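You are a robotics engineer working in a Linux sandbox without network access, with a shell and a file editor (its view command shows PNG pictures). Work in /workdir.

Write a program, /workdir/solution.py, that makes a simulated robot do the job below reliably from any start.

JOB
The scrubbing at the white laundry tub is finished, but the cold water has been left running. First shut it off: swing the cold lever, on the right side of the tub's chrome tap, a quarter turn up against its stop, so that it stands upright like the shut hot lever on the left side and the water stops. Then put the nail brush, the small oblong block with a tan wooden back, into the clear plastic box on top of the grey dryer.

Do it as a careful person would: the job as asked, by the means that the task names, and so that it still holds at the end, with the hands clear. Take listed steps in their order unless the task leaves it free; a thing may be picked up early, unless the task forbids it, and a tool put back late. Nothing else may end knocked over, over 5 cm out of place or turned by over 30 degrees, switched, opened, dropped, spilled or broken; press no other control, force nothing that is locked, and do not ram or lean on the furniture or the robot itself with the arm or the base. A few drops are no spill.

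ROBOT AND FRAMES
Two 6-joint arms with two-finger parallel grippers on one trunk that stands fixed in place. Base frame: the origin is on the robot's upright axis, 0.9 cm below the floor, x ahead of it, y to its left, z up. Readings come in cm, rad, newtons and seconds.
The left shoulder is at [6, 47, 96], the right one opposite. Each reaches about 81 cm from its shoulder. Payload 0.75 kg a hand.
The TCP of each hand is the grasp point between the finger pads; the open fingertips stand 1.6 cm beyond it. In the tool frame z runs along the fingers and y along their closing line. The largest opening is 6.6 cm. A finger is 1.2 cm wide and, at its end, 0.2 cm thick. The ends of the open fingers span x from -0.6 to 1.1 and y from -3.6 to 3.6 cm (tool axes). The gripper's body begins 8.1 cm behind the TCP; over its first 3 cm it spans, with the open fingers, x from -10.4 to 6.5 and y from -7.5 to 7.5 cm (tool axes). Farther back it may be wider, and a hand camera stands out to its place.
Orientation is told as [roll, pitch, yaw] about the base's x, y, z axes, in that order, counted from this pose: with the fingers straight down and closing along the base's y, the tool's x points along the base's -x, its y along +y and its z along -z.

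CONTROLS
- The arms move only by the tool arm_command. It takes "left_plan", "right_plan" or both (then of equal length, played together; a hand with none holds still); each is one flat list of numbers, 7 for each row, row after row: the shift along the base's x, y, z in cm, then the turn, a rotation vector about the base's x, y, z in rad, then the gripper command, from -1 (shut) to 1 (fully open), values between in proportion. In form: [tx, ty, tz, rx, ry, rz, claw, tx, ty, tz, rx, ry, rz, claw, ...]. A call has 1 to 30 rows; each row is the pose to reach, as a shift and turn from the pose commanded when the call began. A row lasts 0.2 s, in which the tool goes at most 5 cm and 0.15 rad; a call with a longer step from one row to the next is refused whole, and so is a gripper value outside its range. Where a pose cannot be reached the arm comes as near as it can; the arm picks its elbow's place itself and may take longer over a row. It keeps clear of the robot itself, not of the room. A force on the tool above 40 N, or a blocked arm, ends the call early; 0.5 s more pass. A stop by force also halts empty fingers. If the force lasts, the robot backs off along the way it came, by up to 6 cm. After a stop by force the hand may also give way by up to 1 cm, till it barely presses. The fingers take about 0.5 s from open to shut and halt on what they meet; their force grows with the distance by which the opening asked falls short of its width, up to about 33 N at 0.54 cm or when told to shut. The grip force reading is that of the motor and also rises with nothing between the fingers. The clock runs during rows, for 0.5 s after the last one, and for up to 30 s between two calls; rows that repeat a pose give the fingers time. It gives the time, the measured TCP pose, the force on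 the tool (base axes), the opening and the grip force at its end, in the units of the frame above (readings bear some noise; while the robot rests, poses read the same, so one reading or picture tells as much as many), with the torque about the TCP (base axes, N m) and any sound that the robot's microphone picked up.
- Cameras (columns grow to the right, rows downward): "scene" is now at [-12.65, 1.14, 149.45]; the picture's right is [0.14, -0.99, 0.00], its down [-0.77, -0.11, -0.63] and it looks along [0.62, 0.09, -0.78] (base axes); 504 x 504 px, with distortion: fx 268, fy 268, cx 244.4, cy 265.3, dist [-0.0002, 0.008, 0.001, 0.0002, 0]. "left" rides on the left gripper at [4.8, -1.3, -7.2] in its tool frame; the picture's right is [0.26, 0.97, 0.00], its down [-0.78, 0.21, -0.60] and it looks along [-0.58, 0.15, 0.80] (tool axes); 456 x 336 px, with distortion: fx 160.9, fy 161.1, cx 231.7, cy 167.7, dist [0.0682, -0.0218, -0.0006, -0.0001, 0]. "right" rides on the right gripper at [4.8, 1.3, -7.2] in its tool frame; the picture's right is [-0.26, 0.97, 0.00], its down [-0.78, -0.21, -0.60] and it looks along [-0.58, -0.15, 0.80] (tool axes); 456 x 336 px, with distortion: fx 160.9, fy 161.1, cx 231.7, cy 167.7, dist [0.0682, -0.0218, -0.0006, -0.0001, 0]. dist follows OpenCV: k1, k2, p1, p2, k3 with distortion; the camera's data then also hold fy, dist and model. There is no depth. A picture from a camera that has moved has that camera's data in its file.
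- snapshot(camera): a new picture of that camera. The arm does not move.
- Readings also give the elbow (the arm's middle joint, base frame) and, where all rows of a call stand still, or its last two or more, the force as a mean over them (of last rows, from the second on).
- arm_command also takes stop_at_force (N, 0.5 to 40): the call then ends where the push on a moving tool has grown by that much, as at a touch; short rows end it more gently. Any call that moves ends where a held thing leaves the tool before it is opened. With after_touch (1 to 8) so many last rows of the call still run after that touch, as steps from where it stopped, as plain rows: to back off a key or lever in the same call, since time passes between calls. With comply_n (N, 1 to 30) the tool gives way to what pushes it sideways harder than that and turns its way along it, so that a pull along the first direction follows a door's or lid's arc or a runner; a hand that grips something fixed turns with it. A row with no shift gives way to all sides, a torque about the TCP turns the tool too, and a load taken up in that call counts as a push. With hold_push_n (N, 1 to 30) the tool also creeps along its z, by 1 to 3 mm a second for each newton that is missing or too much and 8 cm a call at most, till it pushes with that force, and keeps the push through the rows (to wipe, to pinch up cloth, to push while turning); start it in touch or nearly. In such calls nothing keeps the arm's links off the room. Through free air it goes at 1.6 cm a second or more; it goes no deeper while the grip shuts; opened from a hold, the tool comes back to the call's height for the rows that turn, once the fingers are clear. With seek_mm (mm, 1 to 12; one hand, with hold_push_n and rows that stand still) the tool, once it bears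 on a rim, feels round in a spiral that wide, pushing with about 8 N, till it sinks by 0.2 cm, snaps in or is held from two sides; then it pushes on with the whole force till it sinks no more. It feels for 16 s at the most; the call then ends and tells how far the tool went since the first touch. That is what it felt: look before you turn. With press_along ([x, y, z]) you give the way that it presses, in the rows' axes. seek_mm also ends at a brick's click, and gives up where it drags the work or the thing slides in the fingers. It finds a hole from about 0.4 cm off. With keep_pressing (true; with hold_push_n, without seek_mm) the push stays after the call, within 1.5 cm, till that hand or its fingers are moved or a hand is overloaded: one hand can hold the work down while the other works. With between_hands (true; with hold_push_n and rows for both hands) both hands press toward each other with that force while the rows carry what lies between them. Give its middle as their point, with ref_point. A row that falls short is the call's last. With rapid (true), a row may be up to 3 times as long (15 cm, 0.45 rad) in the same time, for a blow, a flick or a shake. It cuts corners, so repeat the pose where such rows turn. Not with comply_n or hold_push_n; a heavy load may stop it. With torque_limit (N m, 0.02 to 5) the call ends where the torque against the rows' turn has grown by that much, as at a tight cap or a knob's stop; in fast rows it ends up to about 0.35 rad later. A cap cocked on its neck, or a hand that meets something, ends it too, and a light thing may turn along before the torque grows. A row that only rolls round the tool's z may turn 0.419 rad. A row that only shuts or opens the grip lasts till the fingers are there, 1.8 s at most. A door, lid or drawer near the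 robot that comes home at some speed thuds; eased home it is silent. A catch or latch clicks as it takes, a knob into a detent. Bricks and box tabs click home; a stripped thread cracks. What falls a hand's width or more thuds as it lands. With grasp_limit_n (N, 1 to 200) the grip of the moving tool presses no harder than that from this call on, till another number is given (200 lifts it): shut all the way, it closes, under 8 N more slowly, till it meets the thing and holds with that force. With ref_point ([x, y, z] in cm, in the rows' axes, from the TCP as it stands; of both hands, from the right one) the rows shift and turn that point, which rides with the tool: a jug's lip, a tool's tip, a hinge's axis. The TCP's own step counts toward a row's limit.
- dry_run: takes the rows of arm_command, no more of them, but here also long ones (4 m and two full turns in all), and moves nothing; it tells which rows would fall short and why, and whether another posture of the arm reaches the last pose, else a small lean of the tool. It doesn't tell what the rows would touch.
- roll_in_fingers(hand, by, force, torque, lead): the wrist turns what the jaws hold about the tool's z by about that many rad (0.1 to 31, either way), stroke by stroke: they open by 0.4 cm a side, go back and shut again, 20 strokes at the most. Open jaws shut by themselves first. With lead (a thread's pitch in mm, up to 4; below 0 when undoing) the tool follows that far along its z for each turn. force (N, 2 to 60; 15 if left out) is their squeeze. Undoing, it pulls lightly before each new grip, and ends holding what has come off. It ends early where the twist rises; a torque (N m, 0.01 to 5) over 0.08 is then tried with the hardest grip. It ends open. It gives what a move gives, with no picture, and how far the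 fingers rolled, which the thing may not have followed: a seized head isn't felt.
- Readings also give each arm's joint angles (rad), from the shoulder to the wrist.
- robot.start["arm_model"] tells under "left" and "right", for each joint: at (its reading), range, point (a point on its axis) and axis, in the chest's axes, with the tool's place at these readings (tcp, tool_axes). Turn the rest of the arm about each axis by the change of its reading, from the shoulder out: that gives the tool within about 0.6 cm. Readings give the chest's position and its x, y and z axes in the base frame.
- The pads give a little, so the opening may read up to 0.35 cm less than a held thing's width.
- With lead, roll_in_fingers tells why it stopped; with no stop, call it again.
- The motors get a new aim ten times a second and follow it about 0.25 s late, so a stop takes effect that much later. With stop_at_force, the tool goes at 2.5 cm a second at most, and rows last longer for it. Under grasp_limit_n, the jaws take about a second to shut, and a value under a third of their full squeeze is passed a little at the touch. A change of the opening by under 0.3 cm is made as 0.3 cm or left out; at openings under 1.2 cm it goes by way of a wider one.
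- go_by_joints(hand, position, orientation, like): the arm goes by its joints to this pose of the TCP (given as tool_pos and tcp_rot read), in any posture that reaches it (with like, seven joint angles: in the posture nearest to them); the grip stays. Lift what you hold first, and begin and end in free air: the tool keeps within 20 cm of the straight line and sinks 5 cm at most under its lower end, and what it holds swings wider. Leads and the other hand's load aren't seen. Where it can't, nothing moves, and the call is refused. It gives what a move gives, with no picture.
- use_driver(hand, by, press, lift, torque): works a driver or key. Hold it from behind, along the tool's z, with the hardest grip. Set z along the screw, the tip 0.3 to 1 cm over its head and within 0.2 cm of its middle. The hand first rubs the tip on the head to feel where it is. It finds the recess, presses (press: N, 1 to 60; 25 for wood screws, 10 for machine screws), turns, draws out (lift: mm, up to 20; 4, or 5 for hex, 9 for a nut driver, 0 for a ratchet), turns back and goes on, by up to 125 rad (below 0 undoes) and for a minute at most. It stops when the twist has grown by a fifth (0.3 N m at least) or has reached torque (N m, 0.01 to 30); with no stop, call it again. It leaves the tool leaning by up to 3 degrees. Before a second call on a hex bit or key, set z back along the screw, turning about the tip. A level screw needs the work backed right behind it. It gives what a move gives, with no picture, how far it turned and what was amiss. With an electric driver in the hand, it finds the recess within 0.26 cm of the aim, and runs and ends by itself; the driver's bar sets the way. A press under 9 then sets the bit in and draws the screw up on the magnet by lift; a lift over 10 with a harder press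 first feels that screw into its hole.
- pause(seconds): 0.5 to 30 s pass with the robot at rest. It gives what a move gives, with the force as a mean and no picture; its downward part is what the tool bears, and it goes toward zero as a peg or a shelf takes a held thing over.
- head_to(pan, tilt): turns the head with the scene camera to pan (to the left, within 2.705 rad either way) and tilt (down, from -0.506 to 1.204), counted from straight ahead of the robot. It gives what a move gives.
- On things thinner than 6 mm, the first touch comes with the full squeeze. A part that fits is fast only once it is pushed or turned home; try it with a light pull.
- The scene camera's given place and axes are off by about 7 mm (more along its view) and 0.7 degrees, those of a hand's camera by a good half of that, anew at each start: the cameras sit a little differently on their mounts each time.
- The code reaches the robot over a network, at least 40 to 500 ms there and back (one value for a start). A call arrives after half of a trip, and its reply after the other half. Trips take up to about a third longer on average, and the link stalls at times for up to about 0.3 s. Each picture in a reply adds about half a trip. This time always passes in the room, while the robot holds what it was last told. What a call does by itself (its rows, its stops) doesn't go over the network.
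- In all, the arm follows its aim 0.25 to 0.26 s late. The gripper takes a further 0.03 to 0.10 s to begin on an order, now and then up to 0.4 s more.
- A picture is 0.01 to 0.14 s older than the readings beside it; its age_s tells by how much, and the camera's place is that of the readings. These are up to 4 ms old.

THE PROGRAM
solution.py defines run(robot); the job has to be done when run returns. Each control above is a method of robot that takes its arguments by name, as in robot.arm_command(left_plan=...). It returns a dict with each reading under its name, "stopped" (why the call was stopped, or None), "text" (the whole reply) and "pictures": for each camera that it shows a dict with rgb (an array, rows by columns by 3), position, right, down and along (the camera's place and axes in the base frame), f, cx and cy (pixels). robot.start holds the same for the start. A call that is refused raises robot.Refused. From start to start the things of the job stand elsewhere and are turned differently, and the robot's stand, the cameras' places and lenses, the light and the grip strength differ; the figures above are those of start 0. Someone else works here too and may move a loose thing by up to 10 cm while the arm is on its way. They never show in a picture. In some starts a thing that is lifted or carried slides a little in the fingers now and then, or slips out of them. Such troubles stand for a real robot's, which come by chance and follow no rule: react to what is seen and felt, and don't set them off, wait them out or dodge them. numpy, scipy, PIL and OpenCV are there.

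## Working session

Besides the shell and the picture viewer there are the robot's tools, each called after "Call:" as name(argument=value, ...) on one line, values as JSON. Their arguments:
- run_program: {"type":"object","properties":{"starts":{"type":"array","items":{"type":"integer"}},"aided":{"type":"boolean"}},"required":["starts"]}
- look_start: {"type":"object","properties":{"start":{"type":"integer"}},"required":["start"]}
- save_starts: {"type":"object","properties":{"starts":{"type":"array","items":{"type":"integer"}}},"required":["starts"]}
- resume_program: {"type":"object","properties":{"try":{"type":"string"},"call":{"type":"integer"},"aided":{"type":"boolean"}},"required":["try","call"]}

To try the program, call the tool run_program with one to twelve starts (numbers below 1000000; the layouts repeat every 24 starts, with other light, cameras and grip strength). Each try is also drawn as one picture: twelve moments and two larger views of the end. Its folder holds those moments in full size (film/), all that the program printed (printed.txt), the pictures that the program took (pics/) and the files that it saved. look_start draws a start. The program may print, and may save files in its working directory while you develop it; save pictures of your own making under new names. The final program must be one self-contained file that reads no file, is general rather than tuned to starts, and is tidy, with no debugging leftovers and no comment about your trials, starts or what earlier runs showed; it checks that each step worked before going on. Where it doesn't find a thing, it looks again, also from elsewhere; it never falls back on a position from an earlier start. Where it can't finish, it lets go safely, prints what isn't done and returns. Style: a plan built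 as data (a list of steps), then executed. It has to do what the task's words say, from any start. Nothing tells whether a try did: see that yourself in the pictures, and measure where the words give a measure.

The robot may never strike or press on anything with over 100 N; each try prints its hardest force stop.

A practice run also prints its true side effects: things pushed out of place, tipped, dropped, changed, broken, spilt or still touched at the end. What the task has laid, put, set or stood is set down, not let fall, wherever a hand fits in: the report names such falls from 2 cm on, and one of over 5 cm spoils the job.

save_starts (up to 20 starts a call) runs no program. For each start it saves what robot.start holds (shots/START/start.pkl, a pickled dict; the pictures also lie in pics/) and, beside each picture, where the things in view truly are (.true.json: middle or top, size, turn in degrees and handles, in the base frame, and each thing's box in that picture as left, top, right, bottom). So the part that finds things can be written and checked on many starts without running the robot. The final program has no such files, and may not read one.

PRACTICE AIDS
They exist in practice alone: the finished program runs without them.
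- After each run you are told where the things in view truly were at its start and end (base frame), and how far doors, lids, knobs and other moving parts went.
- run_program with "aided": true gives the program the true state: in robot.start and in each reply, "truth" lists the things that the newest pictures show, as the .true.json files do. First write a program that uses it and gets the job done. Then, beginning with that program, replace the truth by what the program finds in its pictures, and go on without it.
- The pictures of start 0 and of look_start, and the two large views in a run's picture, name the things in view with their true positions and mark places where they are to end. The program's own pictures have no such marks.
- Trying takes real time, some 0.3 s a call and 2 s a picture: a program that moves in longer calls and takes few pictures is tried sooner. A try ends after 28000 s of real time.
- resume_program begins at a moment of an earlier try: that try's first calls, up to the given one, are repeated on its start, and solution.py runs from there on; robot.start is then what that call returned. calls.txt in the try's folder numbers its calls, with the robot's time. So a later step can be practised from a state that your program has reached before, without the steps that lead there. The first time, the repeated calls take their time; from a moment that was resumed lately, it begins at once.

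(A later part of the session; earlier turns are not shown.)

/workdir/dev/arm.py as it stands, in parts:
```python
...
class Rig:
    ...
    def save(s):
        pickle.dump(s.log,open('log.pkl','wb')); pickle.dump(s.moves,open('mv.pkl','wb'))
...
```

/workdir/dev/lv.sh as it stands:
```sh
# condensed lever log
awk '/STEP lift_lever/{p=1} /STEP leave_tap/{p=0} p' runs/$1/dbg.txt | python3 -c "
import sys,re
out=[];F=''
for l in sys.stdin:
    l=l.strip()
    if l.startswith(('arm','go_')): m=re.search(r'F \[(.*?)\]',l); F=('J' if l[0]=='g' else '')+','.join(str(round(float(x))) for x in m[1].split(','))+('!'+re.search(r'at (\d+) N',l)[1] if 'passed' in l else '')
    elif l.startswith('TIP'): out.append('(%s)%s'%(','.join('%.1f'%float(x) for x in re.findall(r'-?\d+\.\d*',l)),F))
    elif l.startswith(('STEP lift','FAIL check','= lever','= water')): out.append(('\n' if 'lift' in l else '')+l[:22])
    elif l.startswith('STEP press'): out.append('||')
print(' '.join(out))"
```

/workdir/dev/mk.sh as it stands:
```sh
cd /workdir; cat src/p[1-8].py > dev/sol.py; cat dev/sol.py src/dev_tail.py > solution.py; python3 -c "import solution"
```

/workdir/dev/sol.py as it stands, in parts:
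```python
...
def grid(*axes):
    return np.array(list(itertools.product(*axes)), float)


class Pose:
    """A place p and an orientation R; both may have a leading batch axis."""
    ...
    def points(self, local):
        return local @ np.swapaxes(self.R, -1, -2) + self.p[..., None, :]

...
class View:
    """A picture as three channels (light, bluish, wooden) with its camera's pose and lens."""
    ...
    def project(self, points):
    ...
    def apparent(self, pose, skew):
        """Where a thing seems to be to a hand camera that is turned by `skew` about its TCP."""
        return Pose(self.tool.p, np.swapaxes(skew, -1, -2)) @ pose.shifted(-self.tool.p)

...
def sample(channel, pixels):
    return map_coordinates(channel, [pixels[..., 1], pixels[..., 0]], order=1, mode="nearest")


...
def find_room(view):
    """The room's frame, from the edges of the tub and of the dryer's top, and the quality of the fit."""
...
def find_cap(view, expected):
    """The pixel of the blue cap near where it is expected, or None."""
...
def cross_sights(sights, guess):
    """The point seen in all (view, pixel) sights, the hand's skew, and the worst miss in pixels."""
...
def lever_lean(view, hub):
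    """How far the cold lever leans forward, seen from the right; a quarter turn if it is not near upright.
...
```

Call:
run_program(starts=[132,133,134,135,136,137,138,139,140,141,142,143])

```text
start 132: the program ran to its end; ended at 174 s after 89 calls; force stops 0; side effects: none; picture: runs/027_start132/film.png
truly, at the start (base frame, cm): cold tap middle [77.4, -32.7, 91.1], turned to 85.0 degrees (shut 0.0, open 85.0); nail brush middle [50.6, 33.1, 86.6], turned -16.0 degrees; food tub middle [66.2, 20.8, 87.9], turned -126.0 degrees
truly, at the end (base frame, cm): cold tap middle [79.5, -32.9, 93.0], turned to -0.0 degrees (shut 0.0, open 85.0); nail brush middle [66.2, 20.8, 87.0], turned -48.0 degrees; food tub middle [66.2, 20.8, 87.9], turned -126.0 degrees; tumble dryer water tank middle [38.3, 60.5, 76.7], slid to 0.0 (shut 0.0, open 20.0); tap spout middle [72.1, -26.0, 112.9], turned to 0.0 degrees (shut 0.0, open 60.0); tumble dryer program dial middle [28.8, 42.8, 77.6], turned to 0.0 degrees (shut 0.0, open 315.0)
truly, parts that move: cold tap turns from 0 (shut) to 85 (open) degrees: 85 at the start, -0 to 85 on the way, -0 at the end; tumble dryer water tank slides from 0 (shut) to 200 (open) mm: 0 at the start, 0 to 0 on the way, 0 at the end; tumble dryer program dial turns from 0 (shut) to 315 (open) degrees: 0 at the start, 0 to 0 on the way, 0 at the end; tap spout turns from 0 (shut) to 60 (open) degrees: 0 at the start, 0 to 0 on the way, 0 at the end; hot tap turns from 0 (shut) to 85 (open) degrees: 0 at the start, 0 to 0 on the way, 0 at the end
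Done: the cold water is off and the nail brush lies in the box.

start 133: the program ran to its end; ended at 140 s after 84 calls; force stops 0; side effects: none; picture: runs/027_start133/film.png
truly, at the start (base frame, cm): cold tap middle [73.9, -25.1, 91.2], turned to 85.0 degrees (shut 0.0, open 85.0); nail brush middle [28.4, 37.1, 86.7], turned -5.0 degrees; food tub middle [49.9, 30.5, 88.0], turned -129.0 degrees; clothes peg middle [35.3, 42.3, 85.5], turned -92.0 degrees
truly, at the end (base frame, cm): cold tap middle [75.9, -25.2, 93.1], turned to -0.0 degrees (shut 0.0, open 85.0); nail brush middle [49.9, 30.4, 87.1], turned -38.0 degrees; food tub middle [49.9, 30.5, 88.0], turned -129.0 degrees; tumble dryer water tank middle [30.6, 66.2, 76.9], slid to 0.0 (shut 0.0, open 20.0); clothes peg middle [35.3, 42.3, 85.5], turned -92.0 degrees; tumble dryer program dial middle [21.9, 48.1, 77.7], turned to 0.0 degrees (shut 0.0, open 315.0)
truly, parts that move: cold tap turns from 0 (shut) to 85 (open) degrees: 85 at the start, -0 to 85 on the way, -0 at the end; tumble dryer water tank slides from 0 (shut) to 200 (open) mm: 0 at the start, 0 to 0 on the way, 0 at the end; tumble dryer program dial turns from 0 (shut) to 315 (open) degrees: 0 at the start, 0 to 0 on the way, 0 at the end; tap spout turns from 0 (shut) to 60 (open) degrees: 0 at the start, 0 to 0 on the way, 0 at the end; hot tap turns from 0 (shut) to 85 (open) degrees: 0 at the start, 0 to 0 on the way, 0 at the end; tumble dryer power button slides from 0 (shut) to 2 (open) mm: -0 at the start, -0 to -0 on the way, -0 at the end; tumble dryer start button slides from 0 (shut) to 2 (open) mm: -0 at the start, -0 to -0 on the way, -0 at the end; tumble dryer door turns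 from 0 (shut) to 130 (open) degrees: 0 at the start, 0 to 0 on the way, 0 at the end
Done: the cold water is off and the nail brush lies in the box.

start 134: the program ran to its end; ended at 178 s after 86 calls; force stops 0; side effects: none; picture: runs/027_start134/film.png
truly, at the start (base frame, cm): cold tap middle [73.7, -24.7, 91.2], turned to 85.0 degrees (shut 0.0, open 85.0); nail brush middle [36.6, 29.1, 86.7], turned 136.0 degrees; food tub middle [57.0, 30.9, 88.0], turned -98.0 degrees; tap spout middle [68.1, -18.2, 113.0], turned to 0.0 degrees (shut 0.0, open 60.0)
truly, at the end (base frame, cm): cold tap middle [75.5, -24.8, 93.0], turned to 7.0 degrees (shut 0.0, open 85.0); nail brush middle [57.1, 31.1, 87.1], turned 172.0 degrees; food tub middle [57.0, 30.9, 88.0], turned -98.0 degrees; tumble dryer water tank middle [30.4, 66.6, 76.8], slid to 0.0 (shut 0.0, open 20.0); tumble dryer program dial middle [21.7, 48.5, 77.6], turned to 0.0 degrees (shut 0.0, open 315.0)
truly, parts that move: cold tap turns from 0 (shut) to 85 (open) degrees: 85 at the start, 7 to 85 on the way, 7 at the end; tap spout turns from 0 (shut) to 60 (open) degrees: 0 at the start, 0 to 0 on the way, -0 at the end; tumble dryer water tank slides from 0 (shut) to 200 (open) mm: 0 at the start, 0 to 0 on the way, 0 at the end; tumble dryer program dial turns from 0 (shut) to 315 (open) degrees: 0 at the start, 0 to 0 on the way, 0 at the end; hot tap turns from 0 (shut) to 85 (open) degrees: 0 at the start, 0 to 0 on the way, 0 at the end
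Done: the cold water is off and the nail brush lies in the box.

start 135: the program ran to its end; ended at 189 s after 89 calls; force stops 1, the hardest at 56 N; side effects: none; picture: runs/027_start135/film.png
truly, at the start (base frame, cm): cold tap middle [77.7, -30.8, 91.1], turned to 85.0 degrees (shut 0.0, open 85.0); nail brush middle [33.4, 34.7, 86.6], turned 80.0 degrees; food tub middle [55.5, 29.8, 87.9], turned 66.0 degrees
truly, at the end (base frame, cm): cold tap middle [79.7, -30.9, 93.0], turned to -0.0 degrees (shut 0.0, open 85.0); nail brush middle [55.4, 29.7, 87.0], turned 156.0 degrees; food tub middle [55.5, 29.8, 87.9], turned 66.0 degrees; tumble dryer water tank middle [40.2, 63.1, 76.8], slid to 0.0 (shut 0.0, open 20.0); tumble dryer program dial middle [30.4, 45.6, 77.6], turned to 0.0 degrees (shut 0.0, open 315.0); tap spout middle [72.5, -23.9, 112.9], turned to 0.0 degrees (shut 0.0, open 60.0); clothes peg middle [50.5, 46.6, 85.4], turned -95.0 degrees
truly, parts that move: cold tap turns from 0 (shut) to 85 (open) degrees: 85 at the start, -0 to 85 on the way, -0 at the end; tumble dryer water tank slides from 0 (shut) to 200 (open) mm: 0 at the start, 0 to 0 on the way, 0 at the end; tumble dryer program dial turns from 0 (shut) to 315 (open) degrees: 0 at the start, 0 to 0 on the way, 0 at the end; tap spout turns from 0 (shut) to 60 (open) degrees: 0 at the start, 0 to 0 on the way, 0 at the end; hot tap turns from 0 (shut) to 85 (open) degrees: 0 at the start, 0 to 0 on the way, 0 at the end; tumble dryer door turns from 0 (shut) to 130 (open) degrees: 0 at the start, 0 to 0 on the way, 0 at the end
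Done: the cold water is off and the nail brush lies in the box.

start 136: the program ran to its end; ended at 298 s after 129 calls; force stops 1, the hardest at 68 N; side effects: none; picture: runs/027_start136/film.png
truly, at the start (base frame, cm): cold tap middle [74.8, -33.0, 90.8], turned to 85.0 degrees (shut 0.0, open 85.0); nail brush middle [29.2, 17.2, 86.3], turned -37.0 degrees; food tub middle [57.5, 17.9, 87.6], turned -79.0 degrees; tap spout middle [69.5, -26.3, 112.6], turned to 0.0 degrees (shut 0.0, open 60.0); clothes peg middle [44.6, 30.7, 85.0], turned -93.0 degrees
truly, at the end (base frame, cm): cold tap middle [76.9, -33.1, 92.7], turned to -0.0 degrees (shut 0.0, open 85.0); nail brush middle [57.8, 17.3, 86.7], turned 9.0 degrees; food tub middle [57.5, 17.9, 87.6], turned -79.0 degrees; tumble dryer water tank middle [34.7, 59.8, 76.4], slid to 0.0 (shut 0.0, open 20.0); tap spout middle [69.5, -26.3, 112.6], turned to -0.0 degrees (shut 0.0, open 60.0); tumble dryer program dial middle [25.3, 42.0, 77.2], turned to 0.0 degrees (shut 0.0, open 315.0)
truly, parts that move: cold tap turns from 0 (shut) to 85 (open) degrees: 85 at the start, -0 to 85 on the way, -0 at the end; tap spout turns from 0 (shut) to 60 (open) degrees: 0 at the start, 0 to 0 on the way, -0 at the end; tumble dryer water tank slides from 0 (shut) to 200 (open) mm: 0 at the start, 0 to 0 on the way, 0 at the end; tumble dryer program dial turns from 0 (shut) to 315 (open) degrees: 0 at the start, 0 to 0 on the way, 0 at the end; hot tap turns from 0 (shut) to 85 (open) degrees: 0 at the start, 0 to 0 on the way, 0 at the end; tumble dryer start button slides from 0 (shut) to 2 (open) mm: -0 at the start, -0 to -0 on the way, -0 at the end; tumble dryer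 power button slides from 0 (shut) to 2 (open) mm: -0 at the start, -0 to -0 on the way, -0 at the end
lift_brush: stopped in row 5 (left hand): the held thing left the tool; the commanded pose is now the measured one
check_brush: the brush is not seen in the box
Done: the cold water is off and the nail brush lies in the box.

start 137: the program ran to its end; ended at 612 s after 307 calls; force stops 2, the hardest at 51 N; side effects: suede brush on the floor; picture: runs/027_start137/film.png
truly, at the start (base frame, cm): cold tap middle [79.0, -37.7, 90.4], turned to 85.0 degrees (shut 0.0, open 85.0); nail brush middle [33.1, 21.2, 85.8], turned 99.0 degrees; food tub middle [50.4, 13.5, 87.1], turned -53.0 degrees; tumble dryer start button middle [29.7, 12.2, 75.2], slid to -0.0 (shut 0.0, open 0.2); clothes peg middle [44.9, 31.6, 84.6], turned -95.0 degrees; tap spout middle [73.7, -30.9, 112.2], turned to 0.0 degrees (shut 0.0, open 60.0)
truly, at the end (base frame, cm): cold tap middle [81.0, -37.8, 92.2], turned to -0.0 degrees (shut 0.0, open 85.0); food tub middle [50.4, 13.5, 87.1], turned -53.0 degrees; tap spout middle [73.7, -30.9, 112.2], turned to 0.0 degrees (shut 0.0, open 60.0); tumble dryer water tank middle [40.6, 55.8, 76.0], slid to 0.0 (shut 0.0, open 20.0)
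truly, parts that move: cold tap turns from 0 (shut) to 85 (open) degrees: 85 at the start, -0 to 85 on the way, -0 at the end; tumble dryer start button slides from 0 (shut) to 2 (open) mm: -0 at the start, -0 to -0 on the way, -0 at the end; tap spout turns from 0 (shut) to 60 (open) degrees: 0 at the start, 0 to 0 on the way, 0 at the end; tumble dryer water tank slides from 0 (shut) to 200 (open) mm: 0 at the start, 0 to 0 on the way, 0 at the end; hot tap turns from 0 (shut) to 85 (open) degrees: 0 at the start, 0 to 0 on the way, 0 at the end; tumble dryer program dial turns from 0 (shut) to 315 (open) degrees: 0 at the start, 0 to 0 on the way, 0 at the end; tumble dryer power button slides from 0 (shut) to 2 (open) mm: -0 at the start, -0 to -0 on the way, -0 at the end
lift_brush: stopped in row 8 (left hand): the held thing left the tool; the commanded pose is now the measured one
check_brush: the brush is not seen in the box
locate_things: the box or the brush is not to be seen on the dryer
check_brush: the brush is not seen in the box
locate_things: the box or the brush is not to be seen on the dryer
check_brush: the brush is not seen in the box
locate_things: the box or the brush is not to be seen on the dryer
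check_brush: the brush is not seen in the box
locate_things: the box or the brush is not to be seen on the dryer
check_brush: the brush is not seen in the box
locate_things: the box or the brush is not to be seen on the dryer
check_brush: the brush is not seen in the box
locate_things: the box or the brush is not to be seen on the dryer
check_brush: the brush is not seen in the box
locate_things: the box or the brush is not to be seen on the dryer
check_brush: the brush is not seen in the box
locate_things: the box or the brush is not to be seen on the dryer
check_brush: the brush is not seen in the box
locate_things: the box or the brush is not to be seen on the dryer
check_brush: the brush is not seen in the box
Not done: put the nail brush into the box

start 138: the program ran to its end; ended at 228 s after 104 calls; force stops 1, the hardest at 56 N; side effects: none; picture: runs/027_start138/film.png
truly, at the start (base frame, cm): cold tap middle [75.7, -29.3, 90.3], turned to 85.0 degrees (shut 0.0, open 85.0); nail brush middle [35.7, 37.5, 85.8], turned 110.0 degrees; food tub middle [57.0, 36.6, 87.1], turned -143.0 degrees
truly, at the end (base frame, cm): cold tap middle [77.8, -29.4, 92.2], turned to -0.0 degrees (shut 0.0, open 85.0); nail brush middle [65.4, 42.7, 86.2], turned 128.0 degrees; food tub middle [65.0, 42.2, 87.1], turned -142.0 degrees; tumble dryer water tank middle [36.0, 63.7, 76.0], slid to 0.0 (shut 0.0, open 20.0); clothes peg middle [46.8, 50.2, 84.6], turned -94.0 degrees; tumble dryer program dial middle [26.5, 45.9, 76.8], turned to 0.0 degrees (shut 0.0, open 315.0); tap spout middle [70.4, -22.5, 112.1], turned to 0.0 degrees (shut 0.0, open 60.0)
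truly, parts that move: cold tap turns from 0 (shut) to 85 (open) degrees: 85 at the start, -0 to 85 on the way, -0 at the end; tumble dryer water tank slides from 0 (shut) to 200 (open) mm: 0 at the start, 0 to 0 on the way, 0 at the end; tumble dryer program dial turns from 0 (shut) to 315 (open) degrees: 0 at the start, 0 to 0 on the way, 0 at the end; tap spout turns from 0 (shut) to 60 (open) degrees: 0 at the start, 0 to 0 on the way, 0 at the end; hot tap turns from 0 (shut) to 85 (open) degrees: 0 at the start, 0 to 0 on the way, 0 at the end; tumble dryer door turns from 0 (shut) to 130 (open) degrees: 0 at the start, 0 to 0 on the way, 0 at the end
measure_box: the box is not where it was seen
check_brush: the brush is not seen in the box
Done: the cold water is off and the nail brush lies in the box.

start 139: the program ran to its end; ended at 295 s after 139 calls; force stops 1, the hardest at 66 N; side effects: none; picture: runs/027_start139/film.png
truly, at the start (base frame, cm): cold tap middle [77.7, -27.9, 91.5], turned to 85.0 degrees (shut 0.0, open 85.0); nail brush middle [35.4, 18.0, 87.0], turned 53.0 degrees; food tub middle [63.8, 25.6, 88.3], turned 113.0 degrees; clothes peg middle [50.1, 38.9, 85.8], turned -91.0 degrees
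truly, at the end (base frame, cm): cold tap middle [79.7, -27.9, 93.4], turned to -0.0 degrees (shut 0.0, open 85.0); nail brush middle [64.0, 24.5, 87.4], turned -157.0 degrees; food tub middle [63.8, 25.6, 88.3], turned 113.0 degrees; tumble dryer water tank middle [33.2, 62.9, 77.2], slid to 0.0 (shut 0.0, open 20.0); tumble dryer program dial middle [24.7, 44.7, 78.0], turned to 0.0 degrees (shut 0.0, open 315.0); tap spout middle [72.0, -21.4, 113.3], turned to -0.0 degrees (shut 0.0, open 60.0)
truly, parts that move: cold tap turns from 0 (shut) to 85 (open) degrees: 85 at the start, -0 to 85 on the way, -0 at the end; tumble dryer water tank slides from 0 (shut) to 200 (open) mm: 0 at the start, 0 to 0 on the way, 0 at the end; tumble dryer program dial turns from 0 (shut) to 315 (open) degrees: 0 at the start, 0 to 0 on the way, 0 at the end; tap spout turns from 0 (shut) to 60 (open) degrees: 0 at the start, 0 to 0 on the way, -0 at the end; hot tap turns from 0 (shut) to 85 (open) degrees: 0 at the start, 0 to 0 on the way, 0 at the end
check_water: the cold lever does not stand upright against its stop
Done: the cold water is off and the nail brush lies in the box.

start 140: the program ran to its end; ended at 452 s after 198 calls; force stops 1, the hardest at 40 N; side effects: none; picture: runs/027_start140/film.png
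truly, at the start (base frame, cm): cold tap middle [75.0, -32.5, 90.4], turned to 85.0 degrees (shut 0.0, open 85.0); nail brush middle [30.2, 25.0, 85.9], turned 152.0 degrees; food tub middle [46.3, 18.9, 87.2], turned -72.0 degrees; clothes peg middle [45.6, 32.4, 84.6], turned -94.0 degrees
truly, at the end (base frame, cm): cold tap middle [77.0, -32.6, 92.2], turned to -0.0 degrees (shut 0.0, open 85.0); nail brush middle [46.8, 18.5, 86.3], turned -162.0 degrees; food tub middle [46.6, 18.9, 87.2], turned -73.0 degrees; tumble dryer water tank middle [35.9, 60.7, 76.0], slid to 0.0 (shut 0.0, open 20.0); tap spout middle [69.7, -25.7, 112.2], turned to -0.0 degrees (shut 0.0, open 60.0); tumble dryer program dial middle [26.3, 43.0, 76.8], turned to 0.0 degrees (shut 0.0, open 315.0)
truly, parts that move: cold tap turns from 0 (shut) to 85 (open) degrees: 85 at the start, -0 to 85 on the way, -0 at the end; tumble dryer water tank slides from 0 (shut) to 200 (open) mm: 0 at the start, 0 to 0 on the way, 0 at the end; tumble dryer program dial turns from 0 (shut) to 315 (open) degrees: 0 at the start, 0 to 0 on the way, 0 at the end; tap spout turns from 0 (shut) to 60 (open) degrees: 0 at the start, 0 to 0 on the way, -0 at the end; hot tap turns from 0 (shut) to 85 (open) degrees: 0 at the start, 0 to 0 on the way, 0 at the end; tumble dryer start button slides from 0 (shut) to 2 (open) mm: -0 at the start, -0 to -0 on the way, -0 at the end; tumble dryer door turns from 0 (shut) to 130 (open) degrees: 0 at the start, 0 to 0 on the way, 0 at the end
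lift_brush: stopped in row 6 (left hand): the held thing left the tool; the commanded pose is now the measured one
check_brush: the brush is not seen in the box
lower_into_box: stopped in row 5 (left hand): the held thing left the tool; the commanded pose is now the measured one
check_brush: the brush is not seen in the box
lift_brush: stopped in row 7 (left hand): the held thing left the tool; the commanded pose is now the measured one
check_brush: the brush is not seen in the box
Done: the cold water is off and the nail brush lies in the box.

start 141: the program ran to its end; ended at 337 s after 154 calls; force stops 0; side effects: none; picture: runs/027_start141/film.png
truly, at the start (base frame, cm): cold tap middle [78.2, -36.9, 91.6], turned to 85.0 degrees (shut 0.0, open 85.0); nail brush middle [29.6, 15.4, 87.1], turned 82.0 degrees; food tub middle [47.4, 12.2, 88.4], turned 99.0 degrees; clothes peg middle [37.9, 29.0, 85.8], turned -89.0 degrees; tumble dryer water tank middle [31.5, 52.7, 77.2], slid to 0.0 (shut 0.0, open 20.0); tumble dryer program dial middle [23.5, 34.3, 78.0], turned to 0.0 degrees (shut 0.0, open 315.0)
truly, at the end (base frame, cm): cold tap middle [80.2, -36.9, 93.5], turned to -0.0 degrees (shut 0.0, open 85.0); nail brush middle [47.2, 12.1, 87.5], turned -170.0 degrees; food tub middle [47.4, 12.2, 88.4], turned 99.0 degrees; tumble dryer water tank middle [31.5, 52.7, 77.2], slid to 0.0 (shut 0.0, open 20.0); tap spout middle [72.4, -30.6, 113.4], turned to -0.0 degrees (shut 0.0, open 60.0)
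truly, parts that move: cold tap turns from 0 (shut) to 85 (open) degrees: 85 at the start, -0 to 85 on the way, -0 at the end; tumble dryer water tank slides from 0 (shut) to 200 (open) mm: 0 at the start, 0 to 0 on the way, 0 at the end; tumble dryer program dial turns from 0 (shut) to 315 (open) degrees: 0 at the start, 0 to 0 on the way, 0 at the end; tap spout turns from 0 (shut) to 60 (open) degrees: 0 at the start, 0 to 0 on the way, -0 at the end; hot tap turns from 0 (shut) to 85 (open) degrees: 0 at the start, 0 to 0 on the way, 0 at the end
pick_brush: the brush is not where it was seen
check_brush: the brush is not seen in the box
lift_brush: stopped in row 5 (left hand): the held thing left the tool; the commanded pose is now the measured one
check_brush: the brush is not seen in the box
Done: the cold water is off and the nail brush lies in the box.

start 142: the program ran to its end; ended at 374 s after 134 calls; force stops 2, the hardest at 49 N; side effects: none; picture: runs/027_start142/film.png
truly, at the start (base frame, cm): cold tap middle [77.9, -45.2, 91.2], turned to 85.0 degrees (shut 0.0, open 85.0); nail brush middle [31.5, 17.3, 86.7], turned 76.0 degrees; food tub middle [43.8, 5.9, 88.0], turned 177.0 degrees; tap spout middle [72.3, -38.7, 113.0], turned to 0.0 degrees (shut 0.0, open 60.0); clothes peg middle [49.8, 21.6, 85.4], turned -91.0 degrees; tumble dryer program dial middle [25.1, 27.5, 77.6], turned to 0.0 degrees (shut 0.0, open 315.0)
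truly, at the end (base frame, cm): cold tap middle [80.0, -45.2, 93.0], turned to -0.0 degrees (shut 0.0, open 85.0); nail brush middle [43.9, 5.7, 87.1], turned 86.0 degrees; food tub middle [43.8, 5.8, 88.0], turned 177.0 degrees; tap spout middle [72.3, -38.7, 113.0], turned to -0.0 degrees (shut 0.0, open 60.0); tumble dryer water tank middle [33.6, 45.7, 76.8], slid to 0.0 (shut 0.0, open 20.0); washing machine program dial middle [28.0, 92.4, 77.6], turned to 0.0 degrees (shut 0.0, open 315.0); hot tap middle [80.1, -32.5, 93.0], turned to 0.0 degrees (shut 0.0, open 85.0)
truly, parts that move: cold tap turns from 0 (shut) to 85 (open) degrees: 85 at the start, -0 to 85 on the way, -0 at the end; tap spout turns from 0 (shut) to 60 (open) degrees: 0 at the start, 0 to 0 on the way, -0 at the end; tumble dryer program dial turns from 0 (shut) to 315 (open) degrees: 0 at the start, 0 to 0 on the way, 0 at the end; tumble dryer water tank slides from 0 (shut) to 200 (open) mm: 0 at the start, 0 to 0 on the way, 0 at the end; washing machine program dial turns from 0 (shut) to 315 (open) degrees: 0 at the start, 0 to 0 on the way, 0 at the end; hot tap turns from 0 (shut) to 85 (open) degrees: 0 at the start, 0 to 0 on the way, 0 at the end
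pick_brush: the brush is not where it was seen
check_brush: the brush is not seen in the box
Done: the cold water is off and the nail brush lies in the box.

start 143: the program ran to its end; ended at 231 s after 123 calls; force stops 2, the hardest at 59 N; side effects: none; picture: runs/027_start143/film.png
truly, at the start (base frame, cm): cold tap middle [78.0, -32.8, 92.0], turned to 85.0 degrees (shut 0.0, open 85.0); nail brush middle [46.7, 25.9, 87.5], turned -164.0 degrees; food tub middle [75.0, 22.2, 88.8], turned 78.0 degrees
truly, at the end (base frame, cm): cold tap middle [80.0, -33.0, 93.9], turned to -0.0 degrees (shut 0.0, open 85.0); nail brush middle [73.9, 22.0, 87.9], turned 158.0 degrees; food tub middle [75.0, 22.2, 88.8], turned 77.0 degrees; tumble dryer water tank middle [41.6, 61.5, 77.7], slid to 0.0 (shut 0.0, open 20.0); tumble dryer program dial middle [31.5, 44.1, 78.5], turned to 0.0 degrees (shut 0.0, open 315.0); tap spout middle [72.9, -25.9, 113.8], turned to 0.0 degrees (shut 0.0, open 60.0)
truly, parts that move: cold tap turns from 0 (shut) to 85 (open) degrees: 85 at the start, -0 to 85 on the way, -0 at the end; tumble dryer water tank slides from 0 (shut) to 200 (open) mm: 0 at the start, 0 to 0 on the way, 0 at the end; tumble dryer program dial turns from 0 (shut) to 315 (open) degrees: 0 at the start, 0 to 0 on the way, 0 at the end; tap spout turns from 0 (shut) to 60 (open) degrees: 0 at the start, 0 to 0 on the way, 0 at the end; hot tap turns from 0 (shut) to 85 (open) degrees: 0 at the start, 0 to 0 on the way, 0 at the end
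lift_brush: stopped in row 5 (left hand): the held thing left the tool; the commanded pose is now the measured one
check_brush: the brush is not seen in the box
Done: the cold water is off and the nail brush lies in the box.
```

```bash
cd /workdir && cp solution.py dev/sol_027.py; sed -n '30,52p' runs/027_start134/calls.txt | tr '\n' ';'; echo; ls runs/027_start134/pics | grep png | tr '\n' ' '; echo; ls runs/027_start137/pics | grep png | head -28 | tr '\n' ' '; python3 - <<'E'
from PIL import Image
import glob
W=Image.new('RGB',(1368,336))
a=sorted(glob.glob('runs/027_start134/pics/*right.png'))[-1]; W.paste(Image.open(a),(0,0))
S=sorted(glob.glob('runs/027_start137/pics/*scene.png')); L=sorted(glob.glob('runs/027_start137/pics/*left.png'))
W.paste(Image.open(S[4]).crop((90,250,260,380)).resize((440,336),Image.LANCZOS),(460,0)); W.paste(Image.open(L[6]),(912,0)); W.save('/tmp/a.png')
E
sh dev/mk.sh; echo 'PLAN=PLAN[:1]' >> solution.py
```

```text
30 43.6 s arm_command;31 47.8 s arm_command;32 49.3 s arm_command;33 50.1 s go_by_joints;34 54.4 s arm_command;35 56.0 s arm_command;36 57.9 s arm_command;37 59.7 s arm_command;38 59.9 s snapshot;39 61.6 s arm_command;40 63.2 s go_by_joints;41 63.4 s snapshot;42 63.6 s snapshot;43 67.9 s go_by_joints;44 69.5 s go_by_joints;45 76.1 s arm_command;46 77.1 s arm_command;47 77.3 s snapshot;48 82.1 s arm_command;49 82.2 s snapshot;50 89.2 s arm_command;51 89.3 s snapshot;52 96.8 s arm_command;
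000_left.png 000_right.png 000_scene.png 003_left.png 007_right.png 009_scene.png 013_right.png 015_right.png 017_right.png 019_right.png 022_right.png 047_right.png 050_scene.png 051_scene.png 058_left.png 061_left.png 064_left.png 071_scene.png 076_left.png 078_left.png 080_left.png 083_left.png 086_left.png 092_left.png 093_scene.png 095_left.png 096_scene.png 107_scene.png 
000_left.png 000_right.png 000_scene.png 003_left.png 007_right.png 009_scene.png 013_right.png 015_right.png 017_right.png 020_right.png 022_right.png 056_right.png 059_scene.png 060_scene.png 066_left.png 069_left.png 073_left.png 080_scene.png 084_left.png 087_left.png 089_left.png 091_left.png 102_scene.png 104_scene.png 106_scene.png 110_left.png 114_scene.png 116_scene.png 
```

View /tmp/a.png

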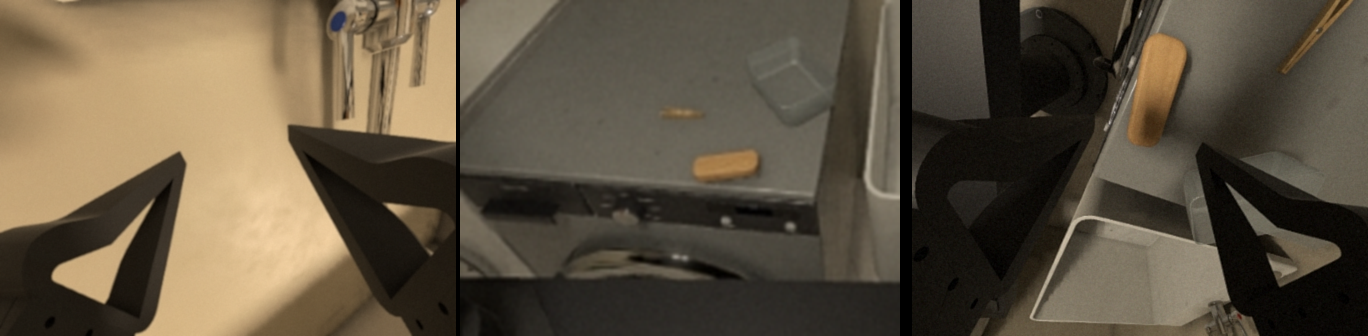

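Call:
run_program(starts=[134,139], aided=true)

```text
start 134: the program ran to its end; ended at 70 s after 42 calls; force stops 0; side effects: none; picture: runs/028_start134/film.png
truly, at the start (base frame, cm): cold tap middle [73.7, -24.7, 91.2], turned to 85.0 degrees (shut 0.0, open 85.0); nail brush middle [36.6, 29.1, 86.7], turned 136.0 degrees; food tub middle [57.0, 30.9, 88.0], turned -98.0 degrees; tap spout middle [68.1, -18.2, 113.0], turned to 0.0 degrees (shut 0.0, open 60.0)
truly, at the end (base frame, cm): cold tap middle [75.7, -24.8, 93.1], turned to -0.0 degrees (shut 0.0, open 85.0); nail brush middle [36.6, 29.1, 86.7], turned 136.0 degrees; food tub middle [57.0, 30.9, 88.0], turned -98.0 degrees; tumble dryer water tank middle [30.4, 66.6, 76.8], slid to 0.0 (shut 0.0, open 20.0); tumble dryer program dial middle [21.7, 48.5, 77.6], turned to 0.0 degrees (shut 0.0, open 315.0)
truly, parts that move: cold tap turns from 0 (shut) to 85 (open) degrees: 85 at the start, -0 to 85 on the way, -0 at the end; tap spout turns from 0 (shut) to 60 (open) degrees: 0 at the start, 0 to 0 on the way, -0 at the end; tumble dryer water tank slides from 0 (shut) to 200 (open) mm: 0 at the start, 0 to 0 on the way, 0 at the end; tumble dryer program dial turns from 0 (shut) to 315 (open) degrees: 0 at the start, 0 to 0 on the way, 0 at the end; hot tap turns from 0 (shut) to 85 (open) degrees: 0 at the start, 0 to 0 on the way, 0 at the end
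Done: the cold water is off and the nail brush lies in the box.

start 139: the program ran to its end; ended at 80 s after 45 calls; force stops 1, the hardest at 70 N; side effects: none; picture: runs/028_start139/film.png
truly, at the start (base frame, cm): cold tap middle [77.7, -27.9, 91.5], turned to 85.0 degrees (shut 0.0, open 85.0); nail brush middle [35.4, 18.0, 87.0], turned 53.0 degrees; food tub middle [63.8, 25.6, 88.3], turned 113.0 degrees; clothes peg middle [50.1, 38.9, 85.8], turned -91.0 degrees
truly, at the end (base frame, cm): cold tap middle [79.7, -27.9, 93.4], turned to -0.0 degrees (shut 0.0, open 85.0); nail brush middle [35.4, 18.0, 87.0], turned 53.0 degrees; food tub middle [63.8, 25.6, 88.3], turned 113.0 degrees; tumble dryer water tank middle [33.2, 62.9, 77.2], slid to 0.0 (shut 0.0, open 20.0); tumble dryer program dial middle [24.7, 44.7, 78.0], turned to 0.0 degrees (shut 0.0, open 315.0); tap spout middle [72.0, -21.4, 113.3], turned to -0.0 degrees (shut 0.0, open 60.0)
truly, parts that move: cold tap turns from 0 (shut) to 85 (open) degrees: 85 at the start, -0 to 85 on the way, -0 at the end; tumble dryer water tank slides from 0 (shut) to 200 (open) mm: 0 at the start, 0 to 0 on the way, 0 at the end; tumble dryer program dial turns from 0 (shut) to 315 (open) degrees: 0 at the start, 0 to 0 on the way, 0 at the end; tap spout turns from 0 (shut) to 60 (open) degrees: 0 at the start, 0 to 0 on the way, -0 at the end; hot tap turns from 0 (shut) to 85 (open) degrees: 0 at the start, 0 to 0 on the way, 0 at the end
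Done: the cold water is off and the nail brush lies in the box.
```

```bash
cd /workdir; sh dev/lv.sh 028_start134; sh dev/lv.sh 028_start139
```

```text
STEP lift_lever (-11.0,-3.0,0.0)3,0,6 (-9.9,0.7,-2.0)-13,-6,5 (-6.0,1.8,-2.5)-20,-6,4 (-5.8,1.7,-0.6)1,1,-15 (-5.6,1.7,0.4)-1,0,-16 (-5.2,1.7,1.3)-3,0,-14 (-4.8,1.7,2.0)-5,-1,-13 (-4.0,1.7,3.1)-19,-7,4 (-3.2,1.8,3.8)-24,-5,3 (-2.3,1.9,4.4)-19,-5,2 (-1.4,2.0,4.8)-23,-4,4 || (-0.8,1.9,5.0)-25,-4,3 (-0.3,1.9,5.1)-27,-2,4 (0.0,2.0,5.1)-2,0,1 (0.0,2.0,5.1)J5,1,1 (0.2,2.2,5.5)-34,-9,5 = lever_lean -0.02

STEP lift_lever (-11.0,-3.0,0.2)17,0,-6 (-10.2,0.6,-1.9)-15,-6,4 (-6.0,2.0,-2.2)-19,-5,5 (-5.8,1.9,-0.6)5,-2,-14 (-5.6,1.9,0.4)-1,-2,-14 (-5.0,2.0,1.5)-6,-1,-11 (-4.5,2.0,2.5)-25,-5,2 (-4.0,1.9,3.2)-23,-4,2 (-3.1,1.9,4.2)-25,-4,4 (-2.2,2.1,4.8)-25,-3,6 (-1.3,2.2,5.2)-24,-3,6 || (-0.7,2.2,5.5)-27,-2,4 (-0.1,2.2,5.7)-27,0,5 (0.5,2.2,5.7)-26,3,9 (1.0,2.2,5.6)5,0,0 (1.0,2.2,5.7)J-4,-1,2 (1.1,3.2,5.1)-15,-3,4!70 = lever_lean 0.08
```

```bash
cd /workdir && cat runs/027_start134/pics/047_right.json | head -c 500; echo; cat > dev/lvd.py <<'E'
import sys,glob,json,pickle,numpy as np
sys.path.insert(0,'/workdir/dev')
from sol_027 import *
from PIL import Image
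from multiprocessing import Pool
def pic(p):
    j=json.load(open(p[:-3]+'json')); j=j.get('camera',j) if isinstance(j.get('camera'),dict) else j; j['rgb']=np.array(Image.open(p).convert('RGB')); return j
M=Rotation.from_matrix(np.array([[-0.26,0.97,0],[-0.78,-0.21,-0.60],[-0.58,-0.15,0.80]]).T).as_matrix()
def hv(p):
    j=pic(p); R=np.transpose([j[k] for k in('right','down','along')])@M.T
    return View(j,Pose(np.array(j['position'])-R@[4.8,1.3,-7.2],R))
def one(d):
    R=sorted(glob.glob(d+'/pics/*right.png'))
    if len(R)<8: return
    room,_=find_room(View(pic(sorted(glob.glob(d+'/pics/*scene.png'))[1])))
    s=[];p=room.p
    for f in R[2:7]:
        v=hv(f); c=find_cap(v,p)
        if c is not None: s.append((v,c)); p,sk,miss=cross_sights(s,room.p)
    return dict(d=d,room=(room.p,room.R),hub=p,skew=sk,files=R[2:8],miss=miss)
if __name__=='__main__':
    D=sorted(sum([glob.glob('/workdir/runs/%s_*'%k) for k in '017 018 019 020 021 027 028'.split()],[]))
    with Pool(6) as P: out=[o for o in P.map(one,D) if o]
    pickle.dump(out,open('/workdir/dev/lvd.pkl','wb')); print(len(out))
E
export OMP_NUM_THREADS=1 OPENBLAS_NUM_THREADS=1; python3 dev/lvd.py && cat > dev/lvt.py <<'E'
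from lvd import *
O=pickle.load(open('/workdir/dev/lvd.pkl','rb')); T=[];A=[]
for o in O:
    hub=Pose(o['hub'],o['room'][1]); V=[hv(f) for f in o['files']]; v=V[-1]
    a=lever_lean(v,v.apparent(hub,o['skew']))
    S=[(w,find_cap(w,hub.p)) for w in V]; S=[s for s in S if s[1] is not None]
    off=S[-1][1]-v.project(v.apparent(hub,o['skew']).p)
    ap=v.apparent(hub,o['skew']); v.middle=v.middle+off
    b=lever_lean(v,ap); A.append([np.degrees(a),np.degrees(b),*off])
    X,Z=np.meshgrid(np.linspace(-6,2,112),np.linspace(9,-1.5,147))
    px=v.project(ap.points(np.stack([X,0.8-0.135*Z,Z],-1).reshape(-1,3))).reshape(147,112,2).astype('f')
    im=cv2.remap(pic(o['files'][-1])['rgb'],px,None,cv2.INTER_CUBIC); cv2.putText(im,o['d'][-12:].replace('start','').lstrip('/')+' %.0f %.0f'%tuple(A[-1][:2]),(0,10),0,0.33,(255,255,255)); T.append(im)
A=np.array(A); print(A.mean(0),A.std(0)); print([(o['d'][-12:],*a.round(1).tolist()) for o,a in zip(O,A) if a[1]>3 or '134' in o['d']])
T=T[-36:]; Image.fromarray(np.vstack([np.hstack(T[i:i+12]) for i in range(0,36,12)])).save('/tmp/a.png')
E
cd dev; python3 lvt.py
```

```text
{"position": [62.4, -41.89, 94.35], "right": [-0.4027, 0.8884, 0.2204], "down": [-0.2609, -0.3422, 0.9026], "along": [0.8773, 0.306, 0.3697], "f": 160.9, "cx": 231.7, "cy": 167.7, "fy": 161.1, "dist": [0.0682, -0.0218, -0.0006, -0.0001, 0], "model": "radial", "age_s": 0.029}
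56
[1.79464286 1.19642857 0.37463963 0.32473235] [2.70379493 2.06085664 1.86703592 1.41005728]
[('/019_start42', 1.5, 4.0, -2.0, 2.6), ('/020_start54', 3.0, 3.0, 0.3, 2.3), ('/020_start79', 5.0, 3.0, 1.5, 1.6), ('021_start126', 4.5, 3.5, 0.6, 1.8), ('027_start134', 7.0, 7.0, -1.4, -0.1), ('027_start138', 0.0, 5.0, -4.0, 4.2), ('027_start139', 12.5, 10.5, 2.1, 0.4), ('028_start134', -1.0, 0.5, -1.4, -0.8)]
```

View /tmp/a.png

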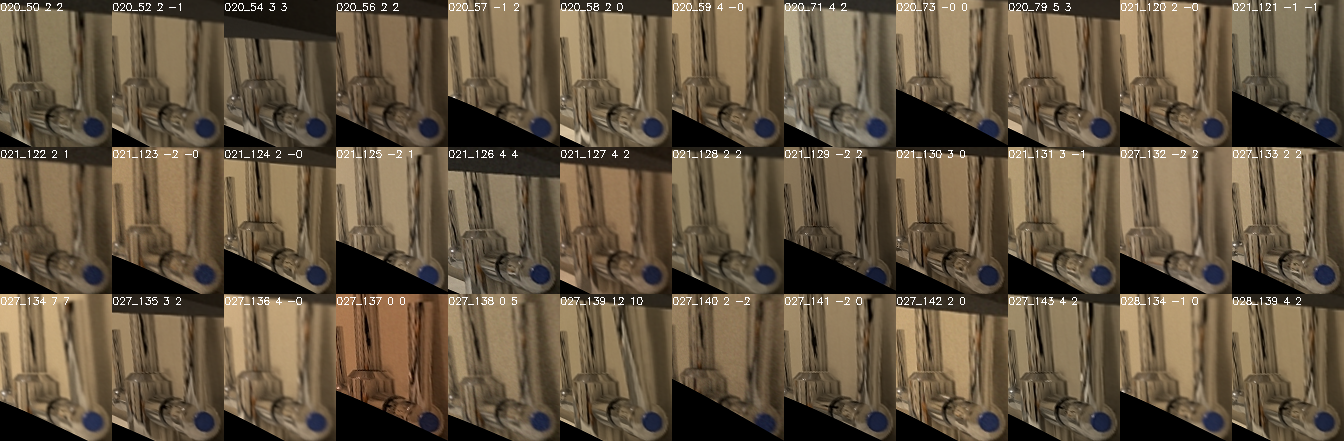

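```bash
cd /workdir/dev && cat > lvt2.py <<'E'
from lvd import *
O=pickle.load(open('/workdir/dev/lvd.pkl','rb')); A=[]
leans=np.radians(np.arange(-8,20,0.25))
def slant(v,ap,xs,zs,mode):
    fine=v.light-cv2.GaussianBlur(v.light,(0,0),1.5)
    fine=np.where(cv2.erode(cv2.dilate(v.light,np.ones((9,9))),np.ones((17,17)))<np.percentile(v.light,75)-0.5,0,fine)
    if mode: fine=fine/np.hypot(fine,0.03)
    P=grid(leans,xs,zs); pts=np.c_[P[:,1]-np.tan(P[:,0])*(P[:,2]-5),0*P[:,0],P[:,2]]
    s=sample(fine,v.project(ap.points(pts))).reshape(len(leans),len(xs),len(zs))
    return np.degrees(leans[(s.mean(2)**2).mean(1).argmax()])
for o in O:
    hub=Pose(o['hub'],o['room'][1]); v=hv(o['files'][-1]); ap=v.apparent(hub,o['skew'])
    v.middle=v.middle+find_cap(v,hub.p)-v.project(ap.p)
    b=np.degrees(lever_lean(v,ap))
    A.append([b]+[slant(v,ap,xs,zs,m) for m in(0,1) for xs,zs in((np.arange(-5.3,-2.6,0.07),np.linspace(3.6,8,30)),(np.arange(-2.0,0.1,0.07),np.linspace(3,8,30)))])
A=np.array(A); bad=np.array([o['d'][-12:] in('027_start134','027_start139') for o in O])
np.set_printoptions(precision=1,suppress=True,linewidth=200)
for n,x in dict(b=A[:,0],b_r0=A[:,0]-A[:,1],b_r1=A[:,0]-A[:,3],l0=A[:,2]-A[:,1],l1=A[:,4]-A[:,3]).items(): print(n,'%.2f %.2f'%(x[~bad].mean(),x[~bad].std()),np.sort(x[~bad])[[0,1,2,-3,-2,-1]],x[bad])
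E
python3 lvt2.py
```

```text
b 0.92 1.45 [-1.5 -1.5 -1.   3.5  4.   5. ] [ 7.  10.5]
b_r0 -1.61 1.49 [-5.5 -4.5 -4.2  0.3  0.8  0.8] [6.  7.8]
b_r1 0.86 0.58 [-0.5 -0.2 -0.2  1.8  2.   2.2] [7.5 9.2]
l0 -7.66 2.98 [-13.3 -13.2 -13.   -2.8  -2.3  -2.2] [4.5 6. ]
l1 -4.14 0.96 [-6.2 -6.2 -6.2 -2.5 -2.  -1.8] [5.5 7. ]
```

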